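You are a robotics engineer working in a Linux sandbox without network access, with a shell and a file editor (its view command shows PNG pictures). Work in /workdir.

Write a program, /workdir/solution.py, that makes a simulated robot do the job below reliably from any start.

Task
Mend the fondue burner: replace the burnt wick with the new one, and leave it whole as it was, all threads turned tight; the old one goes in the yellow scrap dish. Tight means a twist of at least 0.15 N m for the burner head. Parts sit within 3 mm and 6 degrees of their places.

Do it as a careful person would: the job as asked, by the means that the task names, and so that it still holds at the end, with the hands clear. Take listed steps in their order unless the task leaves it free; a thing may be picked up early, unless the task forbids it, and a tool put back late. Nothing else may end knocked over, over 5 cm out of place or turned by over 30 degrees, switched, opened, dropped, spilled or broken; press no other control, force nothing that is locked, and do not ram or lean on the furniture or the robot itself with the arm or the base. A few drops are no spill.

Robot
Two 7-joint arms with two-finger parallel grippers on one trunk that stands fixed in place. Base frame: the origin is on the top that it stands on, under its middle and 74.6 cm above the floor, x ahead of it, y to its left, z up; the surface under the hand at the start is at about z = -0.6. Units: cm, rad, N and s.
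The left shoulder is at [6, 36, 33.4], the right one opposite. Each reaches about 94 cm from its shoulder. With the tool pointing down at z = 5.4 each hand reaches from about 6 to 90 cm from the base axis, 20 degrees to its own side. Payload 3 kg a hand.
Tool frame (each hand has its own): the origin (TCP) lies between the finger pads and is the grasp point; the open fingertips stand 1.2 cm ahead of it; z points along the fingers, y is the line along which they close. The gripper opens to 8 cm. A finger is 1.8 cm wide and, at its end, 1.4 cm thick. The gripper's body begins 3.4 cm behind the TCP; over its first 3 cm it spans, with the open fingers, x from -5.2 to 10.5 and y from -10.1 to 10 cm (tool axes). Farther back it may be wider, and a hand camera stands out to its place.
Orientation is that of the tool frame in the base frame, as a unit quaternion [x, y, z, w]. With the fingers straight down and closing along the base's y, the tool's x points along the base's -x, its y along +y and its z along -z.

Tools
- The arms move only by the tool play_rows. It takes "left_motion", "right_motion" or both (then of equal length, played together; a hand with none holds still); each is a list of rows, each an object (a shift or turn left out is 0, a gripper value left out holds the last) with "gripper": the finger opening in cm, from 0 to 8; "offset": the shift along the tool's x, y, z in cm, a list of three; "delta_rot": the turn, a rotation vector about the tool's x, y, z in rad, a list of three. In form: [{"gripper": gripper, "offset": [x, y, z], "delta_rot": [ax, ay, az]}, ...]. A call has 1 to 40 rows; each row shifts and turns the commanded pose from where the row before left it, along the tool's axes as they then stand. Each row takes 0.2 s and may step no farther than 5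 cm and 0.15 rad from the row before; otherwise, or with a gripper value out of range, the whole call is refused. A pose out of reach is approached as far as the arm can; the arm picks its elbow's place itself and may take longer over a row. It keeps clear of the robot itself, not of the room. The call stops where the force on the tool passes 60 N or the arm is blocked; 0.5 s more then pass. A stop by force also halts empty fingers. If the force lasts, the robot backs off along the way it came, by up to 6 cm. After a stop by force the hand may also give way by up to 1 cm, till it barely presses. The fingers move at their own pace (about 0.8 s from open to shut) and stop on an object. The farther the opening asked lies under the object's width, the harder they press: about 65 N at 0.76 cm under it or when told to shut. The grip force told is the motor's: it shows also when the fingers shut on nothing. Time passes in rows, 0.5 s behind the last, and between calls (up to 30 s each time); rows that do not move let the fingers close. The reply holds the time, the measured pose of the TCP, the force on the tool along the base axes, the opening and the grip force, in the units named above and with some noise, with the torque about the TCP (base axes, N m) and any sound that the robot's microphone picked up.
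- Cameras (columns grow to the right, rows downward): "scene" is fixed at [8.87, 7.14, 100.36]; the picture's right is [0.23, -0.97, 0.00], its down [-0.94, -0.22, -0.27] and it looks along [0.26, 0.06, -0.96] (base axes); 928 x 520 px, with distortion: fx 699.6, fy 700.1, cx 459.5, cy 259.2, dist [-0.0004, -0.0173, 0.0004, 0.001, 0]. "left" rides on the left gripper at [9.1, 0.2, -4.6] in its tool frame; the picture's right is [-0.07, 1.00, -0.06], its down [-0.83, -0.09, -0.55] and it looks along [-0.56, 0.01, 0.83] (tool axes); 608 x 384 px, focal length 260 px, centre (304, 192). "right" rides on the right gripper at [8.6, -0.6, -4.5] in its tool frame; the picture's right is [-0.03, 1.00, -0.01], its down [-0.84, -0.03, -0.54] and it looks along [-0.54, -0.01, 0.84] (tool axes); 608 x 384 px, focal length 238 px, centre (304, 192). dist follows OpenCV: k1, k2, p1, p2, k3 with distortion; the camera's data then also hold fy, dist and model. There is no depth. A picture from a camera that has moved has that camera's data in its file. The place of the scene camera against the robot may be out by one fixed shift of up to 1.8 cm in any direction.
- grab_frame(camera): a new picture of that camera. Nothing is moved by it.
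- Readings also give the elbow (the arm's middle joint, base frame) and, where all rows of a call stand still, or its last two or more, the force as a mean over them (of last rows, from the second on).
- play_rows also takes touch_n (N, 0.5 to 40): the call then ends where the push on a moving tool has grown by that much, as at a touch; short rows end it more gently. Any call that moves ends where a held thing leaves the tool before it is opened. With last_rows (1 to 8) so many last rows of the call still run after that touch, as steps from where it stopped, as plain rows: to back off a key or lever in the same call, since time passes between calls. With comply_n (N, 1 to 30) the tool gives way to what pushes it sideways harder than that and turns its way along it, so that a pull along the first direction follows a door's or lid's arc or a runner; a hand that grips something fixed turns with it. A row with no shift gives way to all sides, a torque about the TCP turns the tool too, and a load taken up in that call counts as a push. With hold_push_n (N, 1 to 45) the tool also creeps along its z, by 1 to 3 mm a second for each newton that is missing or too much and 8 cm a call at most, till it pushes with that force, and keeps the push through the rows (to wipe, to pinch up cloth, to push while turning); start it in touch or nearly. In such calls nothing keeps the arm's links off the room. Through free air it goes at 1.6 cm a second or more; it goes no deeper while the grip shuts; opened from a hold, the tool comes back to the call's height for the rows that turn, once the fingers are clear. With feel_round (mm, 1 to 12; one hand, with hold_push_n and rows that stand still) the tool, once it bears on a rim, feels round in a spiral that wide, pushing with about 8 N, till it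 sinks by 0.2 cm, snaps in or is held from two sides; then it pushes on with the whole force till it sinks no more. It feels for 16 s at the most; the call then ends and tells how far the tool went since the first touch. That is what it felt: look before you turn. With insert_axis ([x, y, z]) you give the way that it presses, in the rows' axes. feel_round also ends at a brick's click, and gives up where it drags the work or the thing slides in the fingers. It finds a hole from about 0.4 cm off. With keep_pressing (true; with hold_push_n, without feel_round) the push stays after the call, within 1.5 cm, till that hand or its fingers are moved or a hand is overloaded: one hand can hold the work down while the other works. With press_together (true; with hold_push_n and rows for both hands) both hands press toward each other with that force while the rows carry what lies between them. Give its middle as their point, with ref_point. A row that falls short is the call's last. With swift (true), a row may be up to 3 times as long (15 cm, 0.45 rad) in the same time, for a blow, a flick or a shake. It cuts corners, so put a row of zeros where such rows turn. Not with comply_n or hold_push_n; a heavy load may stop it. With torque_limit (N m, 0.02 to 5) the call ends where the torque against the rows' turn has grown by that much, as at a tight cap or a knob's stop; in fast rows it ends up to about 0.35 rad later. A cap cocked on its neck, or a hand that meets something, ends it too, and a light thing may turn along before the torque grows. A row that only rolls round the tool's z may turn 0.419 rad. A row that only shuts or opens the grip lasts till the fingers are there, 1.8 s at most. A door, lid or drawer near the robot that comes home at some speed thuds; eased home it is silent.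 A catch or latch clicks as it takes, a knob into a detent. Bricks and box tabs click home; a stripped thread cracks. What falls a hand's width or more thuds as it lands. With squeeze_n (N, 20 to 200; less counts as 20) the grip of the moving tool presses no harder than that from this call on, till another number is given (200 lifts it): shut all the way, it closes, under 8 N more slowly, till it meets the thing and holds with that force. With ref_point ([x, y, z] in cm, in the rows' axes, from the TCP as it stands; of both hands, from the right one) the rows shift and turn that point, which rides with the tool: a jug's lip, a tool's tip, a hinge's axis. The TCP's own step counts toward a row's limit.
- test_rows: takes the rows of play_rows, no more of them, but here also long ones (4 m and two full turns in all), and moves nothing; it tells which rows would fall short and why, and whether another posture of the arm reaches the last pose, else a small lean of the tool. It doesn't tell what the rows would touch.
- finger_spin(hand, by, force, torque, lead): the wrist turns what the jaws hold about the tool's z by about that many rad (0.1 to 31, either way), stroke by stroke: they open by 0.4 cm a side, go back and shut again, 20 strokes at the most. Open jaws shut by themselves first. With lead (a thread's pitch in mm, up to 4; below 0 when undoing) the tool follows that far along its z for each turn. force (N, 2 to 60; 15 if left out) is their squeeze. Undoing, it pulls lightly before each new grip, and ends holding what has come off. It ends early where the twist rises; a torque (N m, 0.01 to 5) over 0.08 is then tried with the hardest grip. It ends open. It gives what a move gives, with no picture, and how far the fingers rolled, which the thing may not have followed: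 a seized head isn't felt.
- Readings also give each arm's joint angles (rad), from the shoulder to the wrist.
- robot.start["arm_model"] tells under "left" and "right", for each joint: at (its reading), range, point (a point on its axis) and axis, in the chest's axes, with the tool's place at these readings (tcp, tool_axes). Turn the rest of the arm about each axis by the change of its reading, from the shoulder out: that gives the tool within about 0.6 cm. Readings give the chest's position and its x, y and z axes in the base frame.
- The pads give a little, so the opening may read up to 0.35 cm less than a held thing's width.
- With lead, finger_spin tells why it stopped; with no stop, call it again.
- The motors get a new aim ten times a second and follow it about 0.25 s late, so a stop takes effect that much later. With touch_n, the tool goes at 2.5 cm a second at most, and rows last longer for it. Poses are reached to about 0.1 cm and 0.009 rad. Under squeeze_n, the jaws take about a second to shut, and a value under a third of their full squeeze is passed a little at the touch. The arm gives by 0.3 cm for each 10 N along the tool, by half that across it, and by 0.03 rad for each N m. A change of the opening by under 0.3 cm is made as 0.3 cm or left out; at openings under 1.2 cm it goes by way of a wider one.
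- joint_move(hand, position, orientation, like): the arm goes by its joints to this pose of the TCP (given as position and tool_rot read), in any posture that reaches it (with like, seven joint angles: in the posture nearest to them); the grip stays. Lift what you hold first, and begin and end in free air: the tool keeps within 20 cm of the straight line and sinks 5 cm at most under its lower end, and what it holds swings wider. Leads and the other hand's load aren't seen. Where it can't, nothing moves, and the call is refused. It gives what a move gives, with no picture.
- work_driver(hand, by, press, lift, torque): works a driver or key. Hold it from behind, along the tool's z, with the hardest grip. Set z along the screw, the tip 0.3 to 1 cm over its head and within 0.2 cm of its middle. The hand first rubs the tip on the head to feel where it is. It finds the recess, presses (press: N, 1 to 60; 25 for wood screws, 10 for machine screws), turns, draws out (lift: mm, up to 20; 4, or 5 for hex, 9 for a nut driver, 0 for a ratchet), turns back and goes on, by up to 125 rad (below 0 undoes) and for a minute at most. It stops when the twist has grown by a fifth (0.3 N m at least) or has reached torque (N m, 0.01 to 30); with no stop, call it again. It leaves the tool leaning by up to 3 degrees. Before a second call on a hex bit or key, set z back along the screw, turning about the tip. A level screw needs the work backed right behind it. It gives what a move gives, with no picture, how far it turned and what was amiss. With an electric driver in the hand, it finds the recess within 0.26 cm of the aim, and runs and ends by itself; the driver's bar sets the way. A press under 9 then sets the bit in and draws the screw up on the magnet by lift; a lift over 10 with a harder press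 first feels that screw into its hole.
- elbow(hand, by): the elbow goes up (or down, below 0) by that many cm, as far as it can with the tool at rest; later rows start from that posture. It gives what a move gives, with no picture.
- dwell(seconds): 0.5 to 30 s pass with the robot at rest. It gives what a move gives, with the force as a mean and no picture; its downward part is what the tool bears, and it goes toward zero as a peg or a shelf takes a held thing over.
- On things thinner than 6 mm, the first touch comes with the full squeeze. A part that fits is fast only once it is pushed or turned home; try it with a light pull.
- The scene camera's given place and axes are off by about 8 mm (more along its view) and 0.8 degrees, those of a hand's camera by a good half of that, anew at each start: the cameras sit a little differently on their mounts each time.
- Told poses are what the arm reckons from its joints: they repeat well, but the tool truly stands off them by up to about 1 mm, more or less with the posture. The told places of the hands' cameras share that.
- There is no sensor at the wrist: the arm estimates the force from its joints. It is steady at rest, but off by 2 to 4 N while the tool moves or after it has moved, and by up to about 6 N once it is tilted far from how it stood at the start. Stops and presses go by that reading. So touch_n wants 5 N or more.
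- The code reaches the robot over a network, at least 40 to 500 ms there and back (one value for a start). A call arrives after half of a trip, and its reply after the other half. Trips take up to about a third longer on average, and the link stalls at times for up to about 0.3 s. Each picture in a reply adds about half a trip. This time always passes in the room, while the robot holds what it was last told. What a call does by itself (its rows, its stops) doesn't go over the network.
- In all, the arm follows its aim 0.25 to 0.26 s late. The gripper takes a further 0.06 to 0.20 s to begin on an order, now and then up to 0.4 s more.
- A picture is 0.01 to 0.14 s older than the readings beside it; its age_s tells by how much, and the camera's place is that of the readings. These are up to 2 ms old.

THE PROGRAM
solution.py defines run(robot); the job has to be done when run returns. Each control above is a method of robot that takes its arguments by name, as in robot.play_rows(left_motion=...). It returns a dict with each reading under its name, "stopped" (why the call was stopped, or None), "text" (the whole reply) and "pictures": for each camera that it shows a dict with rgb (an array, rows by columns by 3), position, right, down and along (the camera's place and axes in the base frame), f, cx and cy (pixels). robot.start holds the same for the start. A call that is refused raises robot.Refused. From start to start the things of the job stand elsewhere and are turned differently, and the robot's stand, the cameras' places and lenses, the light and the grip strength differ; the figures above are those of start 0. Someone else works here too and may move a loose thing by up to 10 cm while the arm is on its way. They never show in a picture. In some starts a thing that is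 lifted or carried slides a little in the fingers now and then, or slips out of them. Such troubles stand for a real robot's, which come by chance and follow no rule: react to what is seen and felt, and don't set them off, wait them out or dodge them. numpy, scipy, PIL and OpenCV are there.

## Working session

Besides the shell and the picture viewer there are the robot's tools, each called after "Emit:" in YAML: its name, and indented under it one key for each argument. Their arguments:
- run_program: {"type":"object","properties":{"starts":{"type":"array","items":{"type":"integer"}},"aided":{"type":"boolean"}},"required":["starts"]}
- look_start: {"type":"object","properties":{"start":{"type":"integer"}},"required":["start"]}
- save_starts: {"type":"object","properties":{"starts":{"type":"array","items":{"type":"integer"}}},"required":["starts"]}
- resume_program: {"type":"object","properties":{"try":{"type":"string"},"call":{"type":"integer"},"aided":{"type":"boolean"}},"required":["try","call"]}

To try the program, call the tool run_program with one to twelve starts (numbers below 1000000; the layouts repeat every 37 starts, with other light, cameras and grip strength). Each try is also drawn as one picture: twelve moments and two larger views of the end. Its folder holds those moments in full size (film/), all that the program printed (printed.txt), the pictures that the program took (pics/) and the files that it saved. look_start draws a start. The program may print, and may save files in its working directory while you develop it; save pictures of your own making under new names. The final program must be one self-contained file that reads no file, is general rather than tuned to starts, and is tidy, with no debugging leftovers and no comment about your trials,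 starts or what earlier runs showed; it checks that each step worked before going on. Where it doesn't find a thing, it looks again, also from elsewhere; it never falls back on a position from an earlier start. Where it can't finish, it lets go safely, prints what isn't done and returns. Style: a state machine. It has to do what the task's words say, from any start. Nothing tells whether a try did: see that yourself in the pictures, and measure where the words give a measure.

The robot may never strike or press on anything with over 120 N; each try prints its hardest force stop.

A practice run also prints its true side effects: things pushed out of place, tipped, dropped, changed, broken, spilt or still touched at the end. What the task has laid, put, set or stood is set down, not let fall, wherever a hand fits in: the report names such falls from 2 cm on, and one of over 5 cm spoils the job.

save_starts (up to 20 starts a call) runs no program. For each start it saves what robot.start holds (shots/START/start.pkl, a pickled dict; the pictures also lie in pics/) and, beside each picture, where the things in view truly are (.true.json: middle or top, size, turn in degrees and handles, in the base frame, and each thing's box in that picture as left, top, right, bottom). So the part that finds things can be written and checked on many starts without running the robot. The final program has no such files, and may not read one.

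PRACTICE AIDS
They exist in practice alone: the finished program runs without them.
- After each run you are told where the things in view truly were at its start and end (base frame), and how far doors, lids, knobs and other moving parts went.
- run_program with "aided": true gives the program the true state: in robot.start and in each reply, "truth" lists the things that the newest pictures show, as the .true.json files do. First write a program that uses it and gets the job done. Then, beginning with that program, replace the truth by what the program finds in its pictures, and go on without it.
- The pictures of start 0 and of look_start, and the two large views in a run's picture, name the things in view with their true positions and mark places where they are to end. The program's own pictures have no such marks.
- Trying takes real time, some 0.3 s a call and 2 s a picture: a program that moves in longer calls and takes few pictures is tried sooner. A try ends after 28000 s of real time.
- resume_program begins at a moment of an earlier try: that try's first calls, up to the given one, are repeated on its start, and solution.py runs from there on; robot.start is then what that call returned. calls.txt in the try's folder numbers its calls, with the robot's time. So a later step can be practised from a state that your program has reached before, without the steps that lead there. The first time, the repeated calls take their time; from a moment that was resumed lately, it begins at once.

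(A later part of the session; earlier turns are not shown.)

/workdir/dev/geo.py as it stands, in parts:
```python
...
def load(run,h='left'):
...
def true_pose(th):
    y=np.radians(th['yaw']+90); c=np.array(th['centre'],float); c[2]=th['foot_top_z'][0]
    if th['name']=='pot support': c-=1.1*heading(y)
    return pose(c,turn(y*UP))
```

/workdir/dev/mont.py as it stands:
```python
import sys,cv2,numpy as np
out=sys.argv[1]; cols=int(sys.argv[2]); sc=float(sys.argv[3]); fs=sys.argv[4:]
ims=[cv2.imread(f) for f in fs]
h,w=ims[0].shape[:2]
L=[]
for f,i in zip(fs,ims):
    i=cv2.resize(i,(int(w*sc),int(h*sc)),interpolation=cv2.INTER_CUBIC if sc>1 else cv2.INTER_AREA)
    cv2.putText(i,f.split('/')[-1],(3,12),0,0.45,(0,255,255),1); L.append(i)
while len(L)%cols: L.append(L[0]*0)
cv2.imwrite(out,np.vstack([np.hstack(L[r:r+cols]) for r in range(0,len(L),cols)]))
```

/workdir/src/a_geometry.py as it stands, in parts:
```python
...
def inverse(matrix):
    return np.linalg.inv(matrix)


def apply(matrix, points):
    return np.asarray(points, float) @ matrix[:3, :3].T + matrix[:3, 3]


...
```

View /workdir/pics/m1.png

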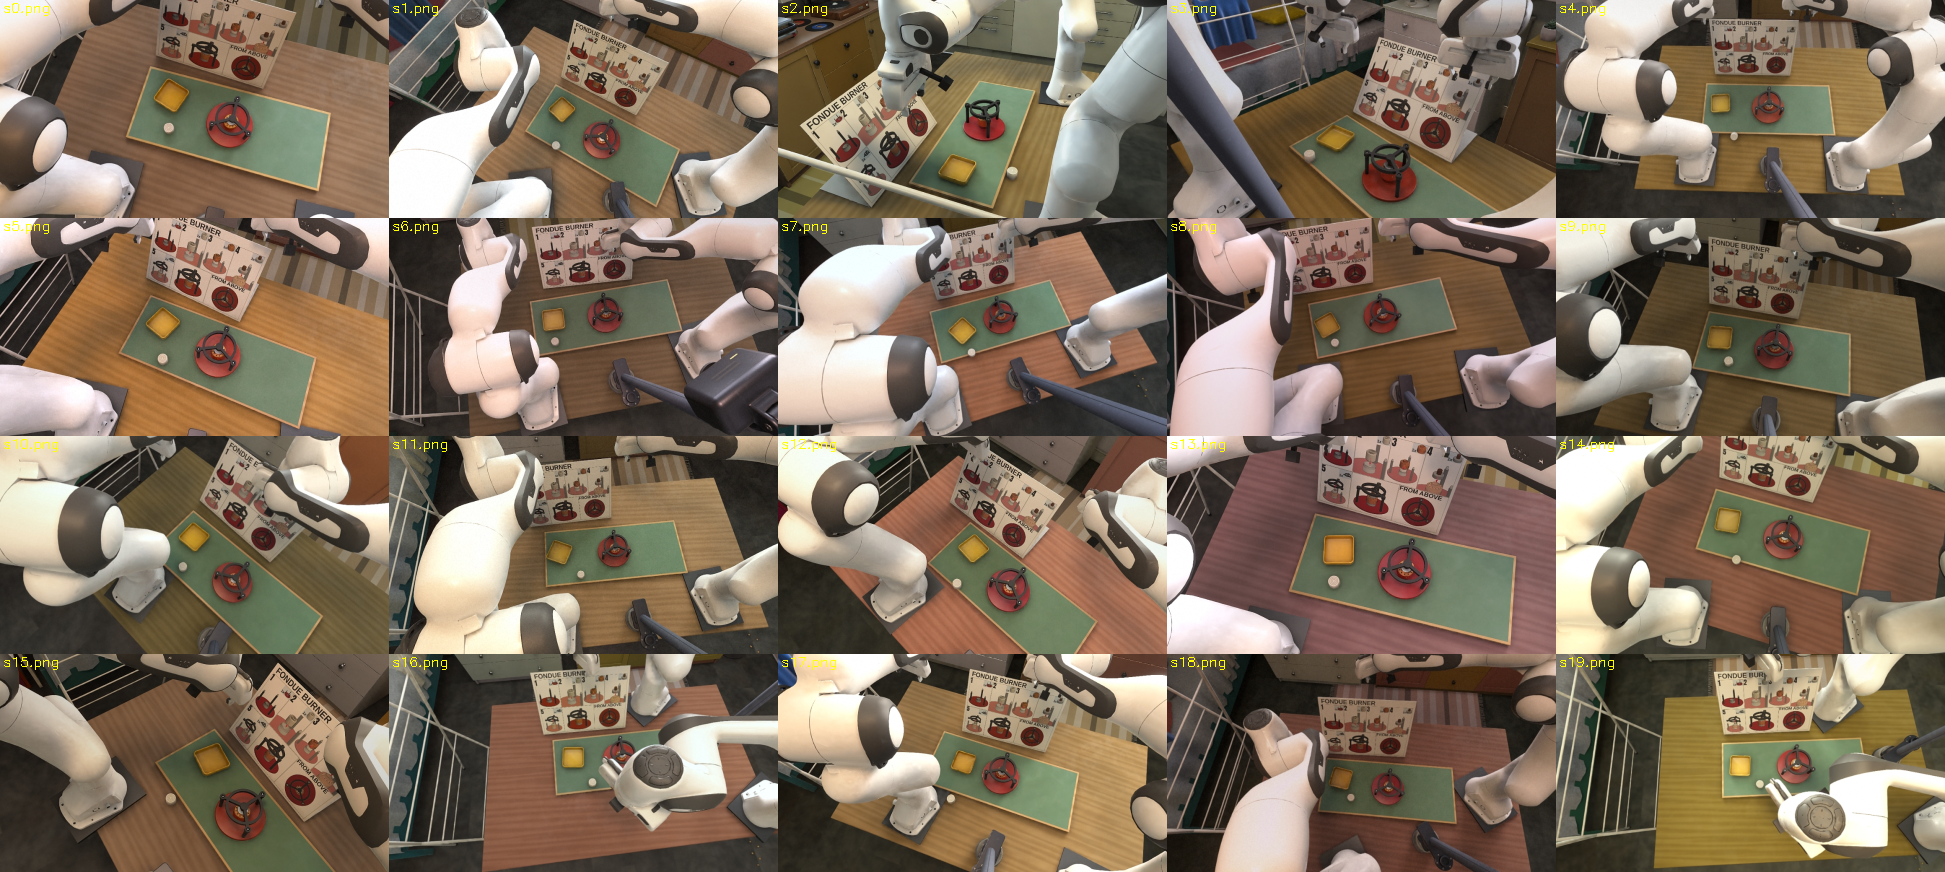

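View /workdir/pics/m2.png

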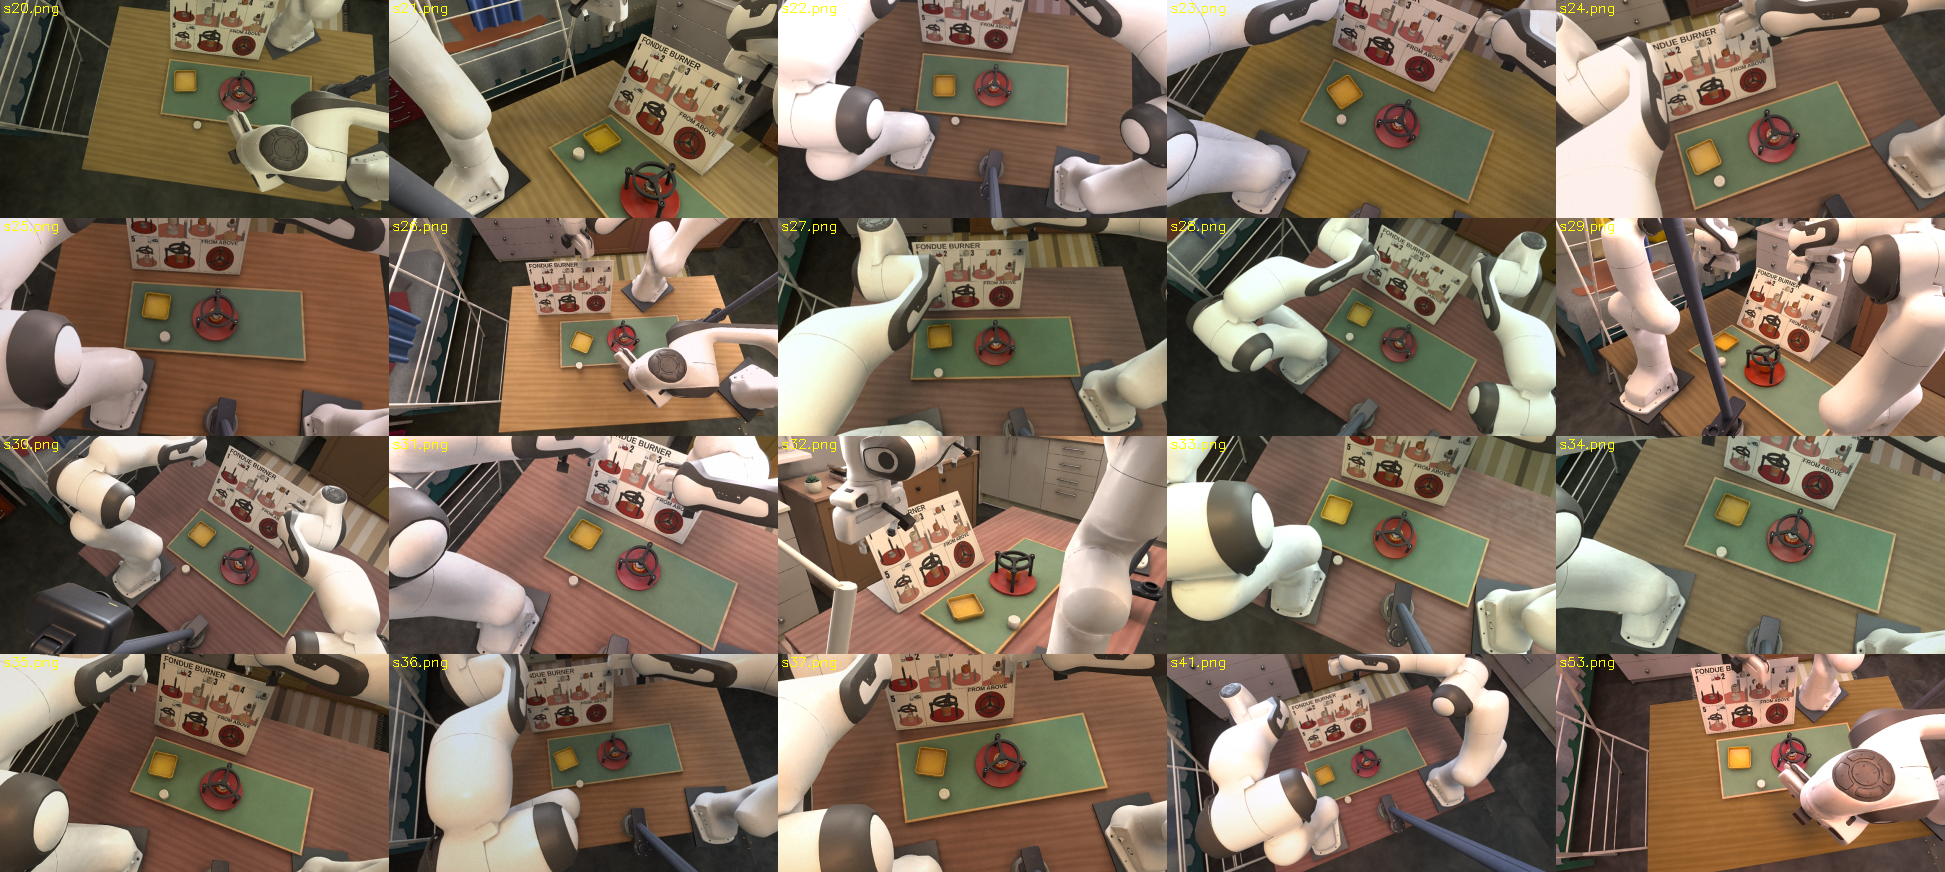

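View /workdir/pics/m3.png

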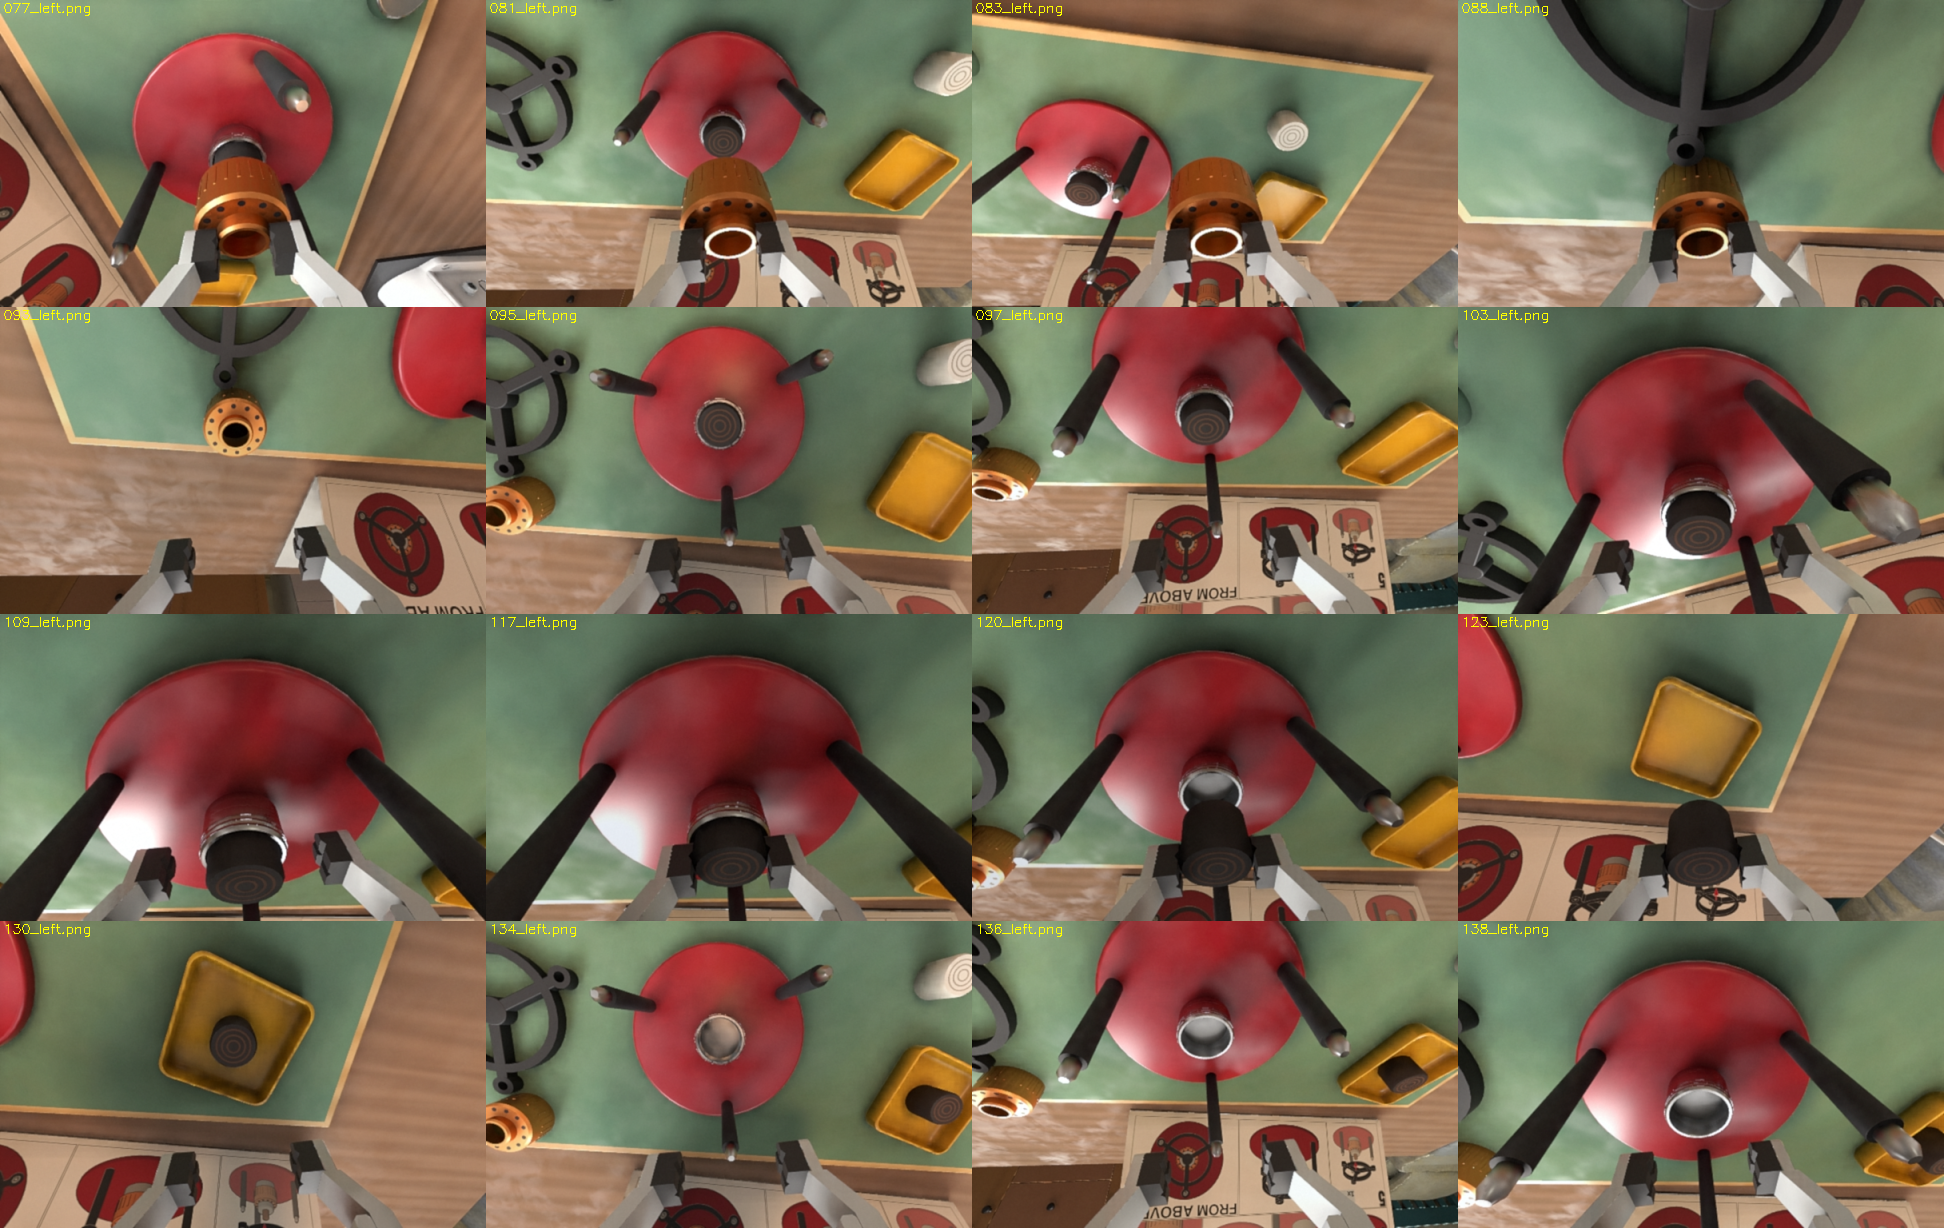

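```bash
cd /workdir && cat > /tmp/c1.py <<'E'
exec(open('/workdir/dev/geo.py').read())
for s in list(range(38))+[41,53]:
    st=pickle.load(open(f'shots/{s}/start.pkl','rb')); p=st['pictures']['scene']
    T={}
    for c in ('scene','left','right'):
        for t in json.load(open(f'shots/{s}/pics/000_{c}.true.json'))['things']:
            if c=='scene' or t['name'] not in T: T[t['name']]=dict(t,cam=c)
    hsv=cv2.cvtColor(p['rgb'].astype(np.float32)/255,cv2.COLOR_RGB2HSV)
    def box(n,k=0.2):
        if n not in T or T[n]['cam']!='scene': return '-'
        l,t,r,b=T[n]['box']; cx,cy=(l+r)/2,(t+b)/2; w=(r-l)*k
        a=np.median(p['rgb'][int(cy-w):int(cy+w)+1,int(cx-w):int(cx+w)+1].reshape(-1,3),0)
        return f(a)
    def f(a):
        h=cv2.cvtColor(np.float32(a)[None,None]/255,cv2.COLOR_RGB2HSV)[0,0]; return '%3d %.2f %.2f'%tuple(h)
    g=(hsv[...,0]>65)&(hsv[...,0]<185)&(hsv[...,1]>0.1)&(hsv[...,2]>0.22)
    lab,n=ndimage.label(ndimage.binary_opening(g,iterations=3)); k=np.argmax(np.bincount(lab.ravel())[1:])+1
    h=T.get('burner head') or T.get('snuffer') or T.get('pot support')
    rel=''
    if h:
        M=inverse(true_pose(h))
        for n in ('fondue burner leaflet','scrap dish','new wick'):
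            if n in T: rel+=' (%4.1f %5.1f)'%tuple(apply(M,T[n]['centre'])[:2])
        if 'fondue burner leaflet' in T: rel+=' %d'%(T['fondue burner leaflet']['yaw']-h['yaw'])
    print('%2d'%s,'B',f(np.median(p['rgb'][lab==k],0)),'D',box('scrap dish'),'W',box('new wick',0.12),p.get('model','')[:3],np.round(p.get('dist',[0,0])[:2],2),['dist' in st['pictures'][c] for c in('left','right')].count(True),int(st['pictures']['left']['f']),rel)
E
python /tmp/c1.py; python dev/mont.py pics/m3.png 4 0.8 $(ls runs/004_start0/pics/*left.png | head -12)
```

```text
 0 B 103 0.19 0.51 D  37 0.79 0.72 W  27 0.21 0.84 rad [-0.   -0.02] 0 259  (27.3  11.8) ( 4.4  22.5) (-7.3  19.7) -3
 1 B  98 0.22 0.44 D  38 0.66 0.71 W  35 0.13 0.75 rad [-0.01  0.  ] 0 250  (28.4  11.9) ( 3.7  23.0) (-12.5  16.5) 0
 2 B 101 0.25 0.56 D  41 0.67 0.72 W  49 0.17 0.82 rad [0.   0.01] 0 256  (28.6  23.5) ( 0.8  24.0) (-15.9  18.9) -1
 3 B  90 0.22 0.42 D  40 0.75 0.65 W  25 0.22 0.65 rad [ 0.03 -0.01] 0 279  (27.9  13.2) ( 0.4  24.2) (-11.4  22.9) 4
 4 B 101 0.19 0.47 D  42 0.65 0.71 W  34 0.20 0.70 rad [-0.01 -0.  ] 0 254  (29.4   8.6) ( 1.5  24.9) (-15.5  16.8) 0
 5 B  92 0.20 0.51 D  36 0.70 0.81 W  27 0.23 0.88 rad [-0.01  0.02] 0 237  (27.3  16.8) ( 3.3  22.9) (-9.2  17.1) -6
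 6 B  78 0.19 0.39 D  33 0.61 0.70 W  16 0.21 0.77 rad [ 0.04 -0.  ] 0 280  (27.0   4.1) ( 1.9  23.1) (-8.2  23.9) -3
 7 B 112 0.19 0.47 D  40 0.72 0.76 W  27 0.13 0.83 rad [ 0.04 -0.01] 0 247  (27.9   6.6) (-1.5  19.4) (-13.1  17.9) -2
 8 B  93 0.15 0.42 D  33 0.70 0.59 W  17 0.22 0.70 rad [0.03 0.01] 0 247  (28.5  20.1) ( 0.9  25.5) (-7.9  23.4) -3
 9 B 101 0.21 0.42 D  39 0.69 0.56 W  37 0.22 0.71 rad [-0.    0.01] 0 287  (27.2  12.2) ( 1.1  23.7) (-8.7  17.7) -1
10 B  96 0.25 0.43 D  41 0.78 0.74 W  39 0.17 0.68 rad [ 0.02 -0.02] 0 295  (28.1  14.1) ( 3.7  24.2) (-9.2  18.6) -3
11 B  94 0.25 0.47 D  40 0.70 0.62 W  39 0.21 0.80 rad [ 0.01 -0.  ] 0 281  (28.2  19.8) ( 1.9  26.3) (-10.1  16.9) 1
12 B  90 0.26 0.49 D  41 0.72 0.76 W  35 0.22 0.83 rad [ 0.02 -0.02] 0 296  (24.6  24.6) ( 4.1  21.3) (-11.5  16.2) 0
13 B 104 0.19 0.49 D  33 0.70 0.85 W  23 0.21 0.84 rad [0.05 0.  ] 0 241  (26.4  12.2) ( 2.3  21.4) (-8.1  20.0) -4
14 B  93 0.29 0.46 D  41 0.58 0.74 W  44 0.25 0.80 rad [ 0.04 -0.  ] 0 236  (29.0  12.8) ( 1.2  24.1) (-13.6  15.8) 0
15 B  76 0.33 0.36 D  36 0.75 0.59 W  35 0.31 0.75 rad [0.01 0.01] 0 295  (26.4   7.9) ( 3.9  21.4) (-15.7  16.8) -1
16 B 105 0.22 0.45 D  42 0.66 0.82 W  40 0.18 0.81 rad [ 0.02 -0.01] 0 276  (27.2  14.6) ( 3.1  22.1) (-10.2  14.7) -1
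17 B  95 0.25 0.56 D  37 0.71 0.78 W  39 0.23 0.85 rad [ 0.03 -0.02] 0 283  (27.8   4.6) ( 0.7  18.0) (-17.1  17.3) 3
18 B  81 0.27 0.36 D  31 0.71 0.51 W  25 0.30 0.65 rad [ 0.02 -0.01] 0 273  (26.7  12.8) ( 3.1  23.3) (-6.0  17.4) 2
19 B  93 0.28 0.56 D  43 0.63 0.98 W  46 0.21 0.88 rad [0. 0.] 0 252  (27.4  11.7) ( 1.2  25.1) (-7.7  16.6) 0
20 B  95 0.31 0.40 D  41 0.67 0.72 W  47 0.24 0.70 rad [ 0.01 -0.02] 0 295  (28.2  12.2) ( 3.2  24.1) (-16.0  16.3) 0
21 B  89 0.33 0.41 D  45 0.86 0.64 W  41 0.27 0.84 rad [0.01 0.01] 0 265  (26.9  17.8) ( 2.8  25.3) (-7.6  24.4) 4
22 B  97 0.19 0.43 D - W  22 0.16 0.77 rad [-0.02  0.01] 0 239  (27.8  13.2) (-16.2  15.1) -2
23 B 100 0.22 0.38 D  36 0.75 0.72 W  23 0.22 0.80 rad [0.02 0.01] 0 255  (27.6  13.8) ( 2.8  21.7) (-6.8  18.1) -1
24 B  84 0.26 0.45 D  37 0.64 0.82 W  29 0.24 0.89 rad [0.02 0.01] 0 273  (28.3  12.2) ( 1.7  24.6) (-8.0  21.8) 0
25 B  95 0.19 0.36 D  39 0.74 0.65 W  24 0.22 0.70 rad [ 0.05 -0.01] 0 282  (28.4  12.2) ( 3.1  21.8) (-8.4  17.7) 0
26 B  79 0.22 0.45 D  37 0.62 0.91 W  28 0.17 0.97 rad [ 0.01 -0.01] 0 256  (27.2  25.2) (-0.2  21.8) (-12.7  23.6) -1
27 B  93 0.32 0.39 D  41 0.75 0.55 W  50 0.22 0.71 rad [-0.02  0.02] 0 244  (26.6   9.3) ( 4.2  22.4) (-10.9  22.1) 1
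28 B 107 0.27 0.40 D  48 0.63 0.60 W  68 0.15 0.72 rad [ 0.05 -0.  ] 0 277  (28.0  11.2) ( 2.7  22.8) (-9.4  20.7) -3
29 B  70 0.22 0.59 D  36 0.84 0.97 W  27 0.29 0.95 rad [ 0.05 -0.01] 0 280  (27.2  11.9) ( 1.0  24.8) (-9.6  15.7) 3
30 B  97 0.20 0.42 D  38 0.63 0.75 W  31 0.20 0.85 rad [-0.  0.] 0 254  (28.6  11.9) ( 2.1  22.8) (-15.7  18.0) 0
31 B  90 0.19 0.51 D  38 0.66 0.81 W  22 0.19 0.87 rad [0.03 0.01] 0 285  (26.8  11.0) ( 2.5  23.1) (-15.2  17.7) 1
32 B  76 0.26 0.60 D  36 0.68 0.98 W  32 0.24 0.90 rad [ 0.04 -0.01] 0 288  (27.4  14.7) ( 3.6  22.1) (-11.8  18.4) -4
33 B 109 0.25 0.53 D  46 0.70 0.80 W  63 0.14 0.80 rad [0.01 0.02] 0 276  (27.2   8.8) ( 1.2  24.0) (-16.0  15.6) 5
34 B 112 0.25 0.51 D  46 0.63 0.67 W  65 0.13 0.84 rad [ 0. -0.] 0 234  (27.0   9.4) ( 3.4  21.6) (-11.9  19.6) -5
35 B  86 0.31 0.45 D  40 0.79 0.69 W  37 0.32 0.78 rad [ 0.05 -0.  ] 0 268  (27.9  15.4) ( 1.4  25.0) (-9.9  20.0) -1
36 B 100 0.21 0.34 D  41 0.75 0.59 W  33 0.22 0.66 rad [ 0.05 -0.03] 0 245  (27.7  18.0) ( 0.9  23.7) (-12.4  18.7) 0
37 B  84 0.30 0.45 D  35 0.78 0.69 W  35 0.30 0.85 rad [ 0.05 -0.02] 0 281  (27.3  11.8) ( 4.4  22.5) (-7.3  19.7) -3
41 B  88 0.22 0.44 D  36 0.71 0.79 W  29 0.29 0.85 rad [0.01 0.  ] 0 235  (29.4   8.6) ( 1.5  24.9) (-16.0  16.9) 0
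53 B  67 0.23 0.62 D  40 0.68 1.00 W  29 0.18 0.99 rad [-0.01 -0.  ] 0 256  (27.2  14.6) ( 3.1  22.1) (-10.3  14.8) -1
```

View /workdir/pics/m3.png

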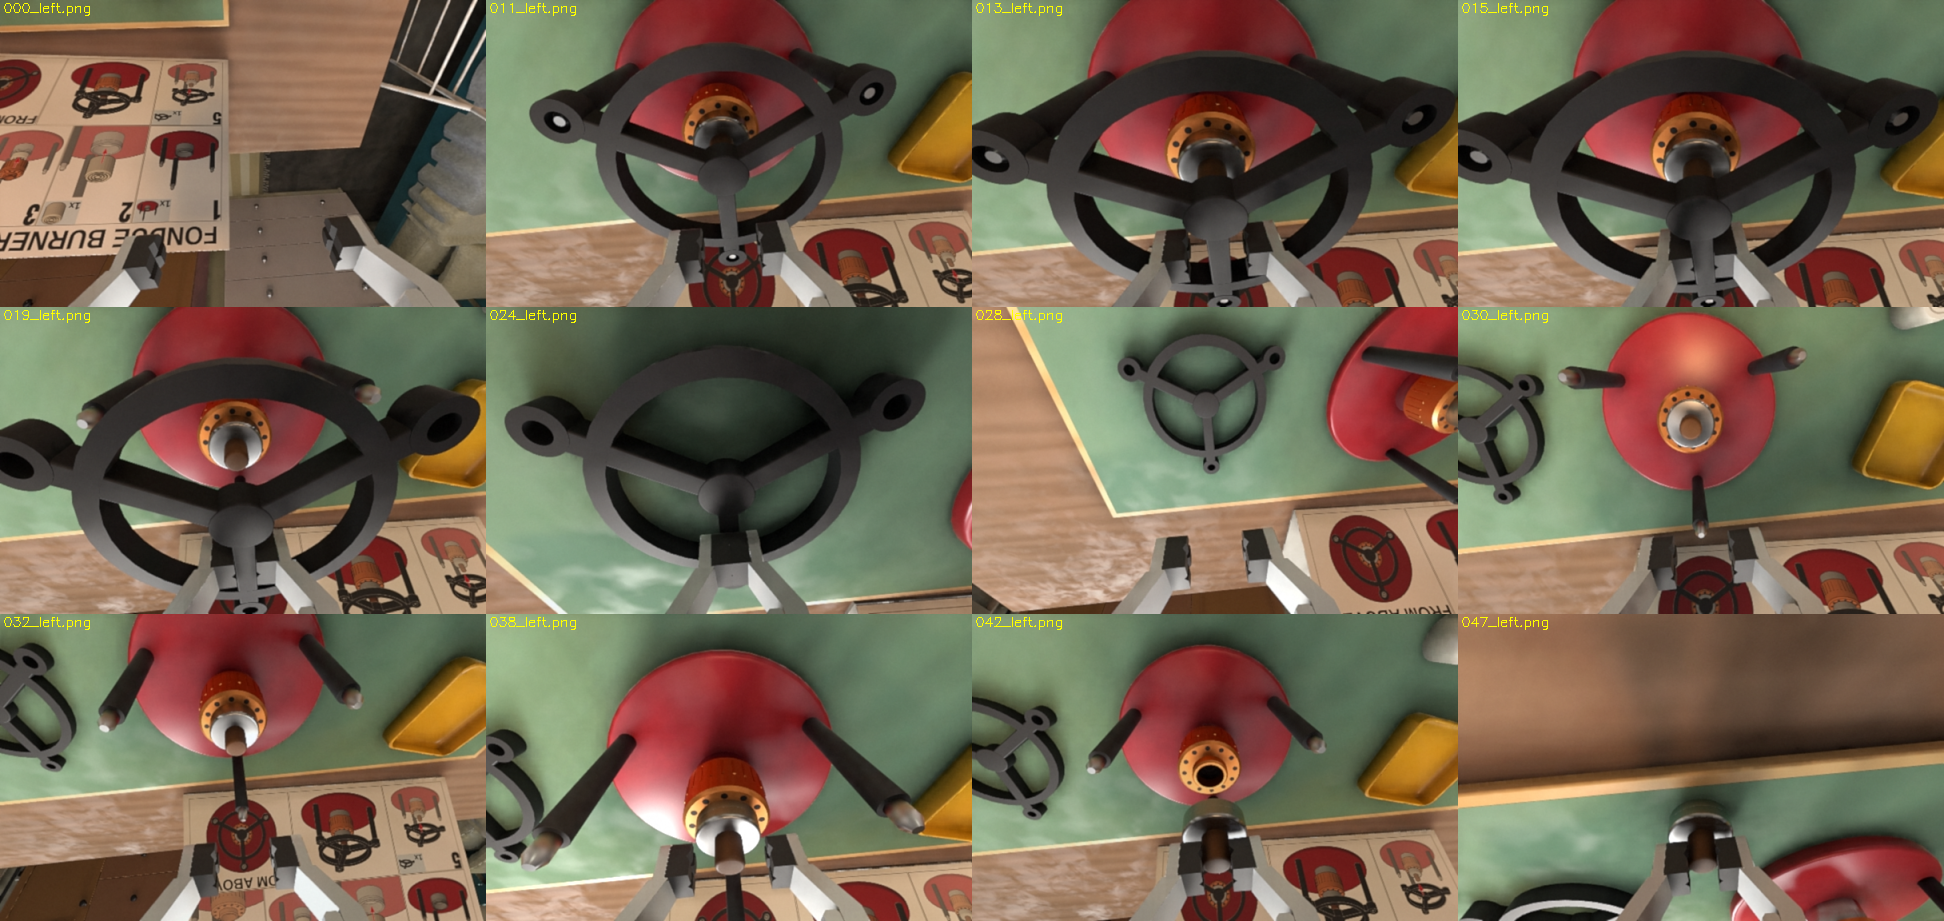

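```bash
cd /workdir && for r in 008_start0 011_start0; do echo == $r; sed -n '/^def run/,$p' runs/$r/solution.py; cut -c1-230 runs/$r/printed.txt | grep -v "   T" | tail -42; done
```

```text
== 008_start0
def run(robot):
    b=Bot(robot); h='left'
    try:
        b.call(h,'dwell',seconds=0.5)
        c=np.array([35.27,0.50,0]); yaw=np.radians(9); y0=np.radians(-3)
        u=np.array([np.cos(y0),np.sin(y0),0]); v=np.array([-u[1],u[0],0]); R=down(yaw)
        w=np.array([28.9,20.5,0])
        b.move(h,c+14*Z); b.move(h,w+14*Z,R); b.grip(h,6); b.grab(h,'new'); b.move(h,w+6*Z); b.grab(h,'new');b.move(h,w+3.65*Z,R,step=0.5)
        b.grip(h,0,squeeze_n=30)
        b.move(h,w+14.5*Z,step=1.5); b.grab(h,'held new'); b.tr('new wick')
        b.move(h,c+14.5*Z,R,step=1.5)
        for off in (0.3,0.2,0.1,0):
            b.move(h,c+off*u+7.7*Z,R,step=1); b.grab(h,'over cup'); b.tr('new wick')
            b.play(h,[{'offset':[0,0,0.15]}]*20,tag='off %.1f'%off,touch_n=5); b.grab(h,'in cup'); b.tr('new wick','burner stand')
        b.grip(h,4.2); b.move(h,c+14*Z); b.grab(h,'seated'); b.tr('new wick')
        s=np.array([44.3,-19.0,0])
        b.move(h,s+14*Z,R); b.move(h,s+7*Z,R); b.grip(h,3.6); b.move(h,s+4*Z,R,step=0.2,touch_n=6)
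        b.play(h,[{'offset':[0,0,-0.05]}]); b.grip(h,0,squeeze_n=200)
        b.move(h,s+15.5*Z,step=1.5); b.move(h,c+15.5*Z,R,step=1.5)
        for off in (0.3,0.2,0.1,0):
            b.move(h,c+off*u+10.3*Z,R,step=1); b.grab(h,'over cup'); b.tr('burner head')
            b.play(h,[{'offset':[0,0,0.15]}]*22,tag='off %.1f'%off,touch_n=5); b.grab(h,'on cup'); b.tr('burner head','burner stand')
        b.play(h,[{}]*3,tag='press',hold_push_n=8,keep_pressing=True)
        b.grab(h,'on cup'); b.tr('burner head','burner stand')
        for i in range(4):
            b.play(h,[{'delta_rot':[0,0,0.15]}]*4,tag='do',hold_push_n=8,keep_pressing=True,torque_limit=0.3); b.grab(h,'turning'); b.tr('burner head','burner stand')
        rep=b.call(h,'finger_spin',hand=h,by=20,force=40,lead=3,torque=0.08)
        b.grab(h,'spun'); b.tr('burner head','burner stand')
    finally:
        b.save()
dwell{'seconds': 0.5} t 213.3 p [35.2, 0.44, 8.02] q [-0.072, 0.997, 0.001, -0.001] F [-1.2, 1.0, 1.2] T [-0.11, -0.19, 0.26] w 4.64 0.1 j7 1.702 stop  []
move [35.27  0.5  14.  ] t 214.5 p [35.26, 0.51, 14.01] q [-0.072, 0.997, 0.0, 0.0] F [-1.6, 0.9, 0.1] T [-0.13, -0.39, 0.11] w 4.64 0.1 j7 1.576 stop  []
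move [28.9 20.5 14. ] t 217.0 p [28.97, 20.52, 14.01] q [-0.075, 0.997, 0.001, -0.004] F [-1.3, 1.0, 0.5] T [-0.12, -0.28, 0.2] w 4.64 0.0 j7 1.393 stop  []
grip 6.0 t 218.4 p [29.04, 20.45, 14.07] q [-0.076, 0.997, 0.002, -0.004] F [-1.3, 1.1, 0.7] T [-0.13, -0.23, 0.16] w 6.05 0.1 j7 1.393 stop  []
move [28.9 20.5  6. ] t 219.8 p [29.04, 20.45, 14.07] q [-0.076, 0.997, 0.002, -0.004] F [-1.3, 1.1, 0.6] T [-0.12, -0.22, 0.17] w 6.05 0.0 j7 1.393 stop  ["left hand out of reach, approached as far as the arm can: row 1 (row 1: t
move [28.9  20.5   3.65] t 221.5 p [29.05, 20.44, 13.51] q [-0.076, 0.997, 0.002, -0.004] F [-0.8, 1.4, 0.7] T [-0.18, -0.12, 0.17] w 6.05 0.1 j7 1.384 stop  ["left hand out of reach, approached as far as the arm can: row 2 (row 2
grip 0.0 t 225.2 p [29.05, 20.45, 13.49] q [-0.076, 0.997, 0.002, -0.004] F [-0.7, 1.4, 0.8] T [-0.19, -0.12, 0.17] w 0.0 49.4 j7 1.384 stop  []
move [28.9 20.5 14.5] t 226.2 p [28.87, 20.56, 14.44] q [-0.076, 0.997, 0.001, -0.004] F [0.0, 1.4, 0.8] T [-0.16, 0.02, 0.06] w 0.0 49.7 j7 1.396 stop  []
move [35.27  0.5  14.5 ] t 230.6 p [35.31, 0.44, 14.64] q [-0.081, 0.997, 0.001, 0.002] F [-1.0, 1.6, 1.1] T [-0.15, -0.14, 0.12] w 0.0 49.4 j7 1.461 stop  []
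move [35.57  0.48  7.7 ] t 232.8 p [35.54, 0.49, 7.61] q [-0.077, 0.997, -0.002, 0.002] F [-1.7, 1.1, 1.2] T [-0.22, -0.22, 0.15] w 0.0 50.2 j7 1.73 stop  []
off 0.3 t 237.7 p [35.62, 0.52, 5.24] q [-0.077, 0.997, -0.002, 0.002] F [-0.7, 1.4, 0.7] T [-0.18, -0.22, 0.2] w 0.0 49.7 j7 1.819 stop stopped in row 18 (left hand): the force on the tool changed by as much as was asked; the com
move [35.47  0.49  7.7 ] t 239.5 p [35.43, 0.47, 7.71] q [-0.078, 0.997, 0.001, -0.003] F [0.5, 1.3, -0.2] T [-0.22, 0.01, -0.03] w 0.0 49.5 j7 1.766 stop  []
off 0.2 t 244.8 p [35.43, 0.45, 4.66] q [-0.078, 0.997, 0.001, -0.003] F [-0.2, 1.6, 0.5] T [-0.18, -0.07, 0.16] w 0.0 48.9 j7 1.827 stop  []
move [35.37  0.49  7.7 ] t 246.8 p [35.38, 0.52, 7.68] q [-0.078, 0.997, 0.001, 0.002] F [-1.4, 1.6, 0.2] T [-0.03, -0.16, 0.12] w 0.0 49.4 j7 1.787 stop  []
off 0.1 t 252.0 p [35.35, 0.46, 4.72] q [-0.078, 0.997, 0.001, 0.002] F [-0.2, 1.0, 0.2] T [-0.07, -0.07, 0.2] w 0.0 49.6 j7 1.841 stop  []
move [35.27  0.5   7.7 ] t 253.8 p [35.3, 0.61, 7.64] q [-0.081, 0.997, 0.0, -0.001] F [-0.8, 0.4, -0.6] T [-0.04, -0.2, 0.07] w 0.0 49.1 j7 1.789 stop  []
off 0.0 t 259.1 p [35.32, 0.55, 4.74] q [-0.082, 0.997, 0.0, -0.001] F [-1.3, 1.9, 0.4] T [-0.22, -0.27, 0.12] w 0.0 49.1 j7 1.843 stop  []
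grip 4.2 t 265.5 p [35.29, 0.53, 4.75] q [-0.081, 0.997, -0.001, -0.002] F [-1.4, 2.4, 0.5] T [-0.26, -0.27, 0.07] w 0.22 0.1 j7 1.843 stop  []
move [35.27  0.5  14.  ] t 267.1 p [35.2, 0.54, 13.6] q [-0.081, 0.997, 0.0, -0.002] F [-0.9, 1.3, -10.9] T [-0.15, -0.23, 0.14] w 0.22 0.1 j7 1.689 stop  []
move [ 44.3 -19.   14. ] t 269.5 p [40.55, -10.98, 13.82] q [-0.077, 0.997, -0.001, 0.002] F [-2.1, 0.1, -10.0] T [-0.12, -0.33, 0.17] w 0.22 0.0 j7 1.857 stop  ['left hand out of reach, approached as far as the arm can: row 5 (ro
move [ 44.3 -19.    7. ] t 270.5 p [40.65, -10.95, 13.86] q [-0.077, 0.997, -0.002, 0.002] F [-1.9, -0.1, -9.9] T [-0.06, -0.36, 0.16] w 0.22 0.2 j7 1.855 stop  ['left hand out of reach, approached as far as the arm can: row 1 (ro
grip 3.6 t 276.5 p [40.64, -10.95, 13.85] q [-0.082, 0.997, -0.002, 0.002] F [-2.2, -0.3, -9.9] T [-0.04, -0.4, 0.16] w 0.22 0.0 j7 1.864 stop  []
move [ 44.3 -19.    4. ] t 277.7 p [40.87, -10.99, 13.65] q [-0.082, 0.997, -0.002, 0.002] F [-2.4, -0.2, -9.7] T [-0.05, -0.35, 0.18] w 0.22 0.1 j7 1.859 stop  ['left hand out of reach, approached as far as the arm can: row 2 (ro
move [ 44.3 -19.    4. ] t 279.0 p [40.97, -11.06, 13.39] q [-0.086, 0.996, -0.002, 0.001] F [-1.5, 0.4, -8.6] T [-0.05, -0.23, 0.27] w 0.22 0.0 j7 1.868 stop  ['left hand out of reach, approached as far as the arm can: row 3 (row
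play t 280.0 p [40.98, -11.06, 13.4] q [-0.086, 0.996, -0.002, 0.001] F [-1.5, 0.3, -8.6] T [-0.04, -0.23, 0.27] w 0.22 0.0 j7 1.868 stop  []
grip 0.0 t 281.4 p [41.01, -11.07, 13.7] q [-0.082, 0.997, -0.002, 0.001] F [-1.3, 0.6, 0.8] T [-0.08, -0.22, 0.12] w 0.0 49.5 j7 1.859 stop  []
move [ 44.3 -19.   15.5] t 282.4 p [41.09, -11.04, 13.73] q [-0.085, 0.996, -0.004, 0.001] F [-1.5, 0.6, 0.4] T [-0.13, -0.23, 0.16] w 0.0 49.9 j7 1.864 stop  ['left hand out of reach, approached as far as the arm can: row 1 (row 
move [35.27  0.5  15.5 ] t 285.0 p [35.27, 0.5, 15.46] q [-0.08, 0.997, -0.003, -0.002] F [-0.7, 1.7, 0.8] T [0.02, -0.23, 0.1] w 0.0 49.8 j7 1.913 stop  []
move [35.57  0.48 10.3 ] t 287.0 p [35.59, 0.47, 10.36] q [-0.077, 0.997, 0.0, 0.002] F [-1.7, -0.1, 0.8] T [-0.02, -0.25, 0.26] w 0.0 49.6 j7 1.913 stop  []
off 0.3 t 292.6 p [35.61, 0.47, 7.06] q [-0.077, 0.997, 0.0, 0.002] F [-1.4, 0.6, 1.4] T [-0.06, -0.23, 0.21] w 0.0 49.4 j7 1.92 stop  []
move [35.47  0.49 10.3 ] t 294.8 p [35.46, 0.51, 10.31] q [-0.077, 0.997, 0.003, -0.002] F [-1.0, 0.8, -0.3] T [-0.16, -0.15, 0.1] w 0.0 49.3 j7 1.911 stop  []
off 0.2 t 300.4 p [35.46, 0.49, 7.0] q [-0.077, 0.997, 0.003, -0.003] F [-0.6, 0.5, 0.0] T [0.03, -0.2, 0.11] w 0.0 49.5 j7 1.918 stop  []
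move [35.37  0.49 10.3 ] t 302.4 p [35.43, 0.56, 10.23] q [-0.08, 0.997, -0.002, 0.002] F [-0.8, 0.7, 0.3] T [-0.23, -0.29, 0.07] w 0.0 49.3 j7 1.923 stop  []
off 0.1 t 308.1 p [35.37, 0.54, 6.98] q [-0.079, 0.997, -0.002, 0.002] F [-0.8, 0.7, -0.1] T [-0.01, -0.2, 0.17] w 0.0 49.5 j7 1.93 stop  []
move [35.27  0.5  10.3 ] t 310.1 p [35.25, 0.48, 10.29] q [-0.08, 0.997, 0.002, 0.001] F [-0.3, 1.0, 0.3] T [-0.21, -0.18, 0.06] w 0.0 49.6 j7 1.927 stop  []
off 0.0 t 315.7 p [35.3, 0.48, 7.04] q [-0.08, 0.997, 0.002, 0.001] F [-0.6, 1.6, 0.1] T [-0.12, -0.1, 0.3] w 0.0 49.9 j7 1.932 stop  []
press t 317.6 p [35.29, 0.44, 6.6] q [-0.079, 0.997, -0.003, 0.003] F [-1.8, 2.5, 7.3] T [-0.36, -0.19, 0.19] w 0.0 49.7 j7 1.934 stop  []
do t 319.6 p [35.34, 0.4, 6.53] q [0.216, 0.976, -0.005, 0.0] F [0.0, 1.5, 7.6] T [-0.44, -0.13, 0.22] w 0.0 50.3 j7 1.335 stop  []
do t 321.6 p [35.37, 0.43, 6.49] q [0.497, 0.868, -0.005, 0.0] F [-0.5, -0.2, 8.0] T [-0.24, -0.15, 0.16] w 0.0 49.0 j7 0.728 stop  []
do t 323.6 p [35.28, 0.47, 5.94] q [0.733, 0.681, 0.001, 0.0] F [-1.4, 0.5, 0.1] T [-0.12, -0.19, 0.1] w 0.0 49.4 j7 0.134 stop  []
do t 325.6 p [35.35, 0.39, 5.57] q [0.9, 0.437, -0.002, 0.001] F [0.4, -2.1, 8.8] T [-0.17, -0.02, 0.13] w 0.0 49.4 j7 -0.463 stop  []
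finger_spin{'hand': 'left', 'by': 20, 'force': 40, 'lead': 3, 'torque': 0.08} t 328.3 p [35.33, 0.41, 5.7] q [0.9, 0.437, -0.002, 0.002] F [-1.2, 1.9, 2.6] T [-0.17, -0.19, 0.02] w 0.0 50.1 j7 -0.461 stop the jaws are shut, and ho
== 011_start0
def run(robot):
    b=Bot(robot); h='left'
    b.call(h,'dwell',seconds=0.5)
    c=np.array([35.27,0.50,0]); yaw=np.radians(9)
    u=np.array([1.,0,0]); R=down(yaw)
    b.move(h,c+11*Z,step=0.4,touch_n=10); b.move(h,c+11*Z,R)
    for off in (0.3,0.2,0.1,0):
        b.move(h,c+off*u+9.0*Z,R,step=0.5)
        b.play(h,[{'offset':[0,0,0.1]}]*18,tag='off %.1f'%off,touch_n=5); b.grab(h,'on cup'); b.tr('burner head','burner stand')
        assert b.last['left_width']>2
        b.play(h,[{'offset':[0,0,-0.4]}]*2)
    b.play(h,[{'offset':[0,0,0.1]}]*18,tag='again',touch_n=5)
    b.play(h,[{}]*3,tag='press',hold_push_n=8,keep_pressing=True)
    for i in range(5):
        b.play(h,[{'delta_rot':[0,0,0.15]}]*4,tag='do',hold_push_n=8,keep_pressing=True,torque_limit=0.3)
    b.grab(h,'turning'); b.tr('burner head','burner stand')
    b.play(h,[{'offset':[0,0,-0.05]}]*10,tag='pull',touch_n=5)
    b.grab(h,'turning'); b.tr('burner head','burner stand')
    b.play(h,[{'offset':[0,0,0.05]}]*18,tag='again',touch_n=5)
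    rep=b.call(h,'finger_spin',hand=h,by=20,force=40,lead=3,torque=0.08)
    b.grab(h,'spun'); b.tr('burner head','burner stand')
dwell{'seconds': 0.5} [35.27, 0.52, 8.36] F [-1.1, 2.0, -1.3] Tz 0.06 w 2.5 j7 2.082  
move [35.27  0.5  11.  ] [35.27, 0.48, 11.12] F [-0.9, 1.0, -0.2] Tz -0.04 w 2.5 j7 2.072  
move [35.27  0.5  11.  ] [35.31, 0.45, 10.92] F [-0.9, 0.8, 0.5] Tz 0.03 w 2.5 j7 0.815  
move [35.57  0.5   9.  ] [35.62, 0.55, 9.0] F [-1.3, 0.2, 0.2] Tz 0.11 w 2.5 j7 0.73  
off 0.3 [35.58, 0.46, 8.39] F [-1.2, 0.3, 0.6] Tz 0.05 w 2.5 j7 0.716 stopped in row 9 (left hand): the force on the tool changed by as much 
play [35.6, 0.52, 9.17] F [-1.3, 0.5, -0.2] Tz -0.1 w 2.5 j7 0.738  
move [35.47  0.5   9.  ] [35.44, 0.5, 9.01] F [-0.7, 0.5, -0.4] Tz 0.01 w 2.5 j7 0.735  
off 0.2 [35.49, 0.49, 8.38] F [-0.3, 1.0, 1.8] Tz 0.02 w 2.5 j7 0.717 stopped in row 10 (left hand): the force on the tool changed by as muc 
play [35.46, 0.49, 9.16] F [-0.2, 0.6, -0.4] Tz 0.01 w 2.5 j7 0.742  
move [35.37  0.5   9.  ] [35.33, 0.45, 9.03] F [-0.2, 0.7, -0.2] Tz 0.13 w 2.5 j7 0.74  
off 0.1 [35.39, 0.5, 8.38] F [0.2, 0.7, 1.0] Tz 0.17 w 2.5 j7 0.721 stopped in row 10 (left hand): the force on the tool changed by as muc 
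play [35.32, 0.49, 9.21] F [-0.3, 1.2, -0.6] Tz 0.15 w 2.5 j7 0.749  
move [35.27  0.5   9.  ] [35.29, 0.48, 9.0] F [-0.3, 1.1, -0.4] Tz 0.23 w 2.5 j7 0.742  
off 0.0 [35.28, 0.53, 7.9] F [-0.8, 1.3, 1.6] Tz 0.1 w 2.5 j7 0.721 stopped in row 14 (left hand): the force on the tool changed by as muc 
play [35.28, 0.48, 8.75] F [-0.7, 0.5, 0.5] Tz 0.06 w 2.5 j7 0.735  
again [35.32, 0.53, 8.39] F [-0.7, 0.8, 1.8] Tz 0.22 w 2.5 j7 0.726 stopped in row 6 (left hand): the force on the tool changed by as much 
press [35.33, 0.51, 8.38] F [-1.8, 1.2, 7.8] Tz 0.28 w 2.5 j7 0.731  
do [35.26, 0.47, 8.37] F [-1.9, 3.0, 7.1] Tz 0.02 w 2.5 j7 0.209  
do [35.36, 0.46, 8.37] F [-1.5, 1.6, 8.2] Tz 0.01 w 2.5 j7 -0.333  
do [35.29, 0.41, 8.38] F [-4.0, 0.8, 9.1] Tz 0.16 w 2.5 j7 -0.866  
do [35.26, 0.38, 8.38] F [-3.2, -0.6, 7.1] Tz 0.15 w 2.5 j7 -1.405  
do [35.32, 0.41, 8.39] F [-1.4, -0.3, 6.2] Tz 0.06 w 2.5 j7 -1.943  
pull [35.31, 0.43, 8.39] F [-1.2, -0.4, 1.8] Tz 0.03 w 2.5 j7 -1.939 stopped in row 3 (left hand): the force on the tool changed by as much 
again [35.3, 0.51, 8.35] F [-1.0, 0.3, 1.8] Tz 0.1 w 2.5 j7 -1.939 stopped in row 5 (left hand): the force on the tool changed by as much 
finger_spin{'hand': 'left' [35.17, 0.65, 7.76] F [-0.6, 1.0, 1.4] Tz 0.05 w 3.9 j7 -1.264 the twist at the wrist rose to the torque asked for ['fingers rolled: 11.589', 'strokes: 7']
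```

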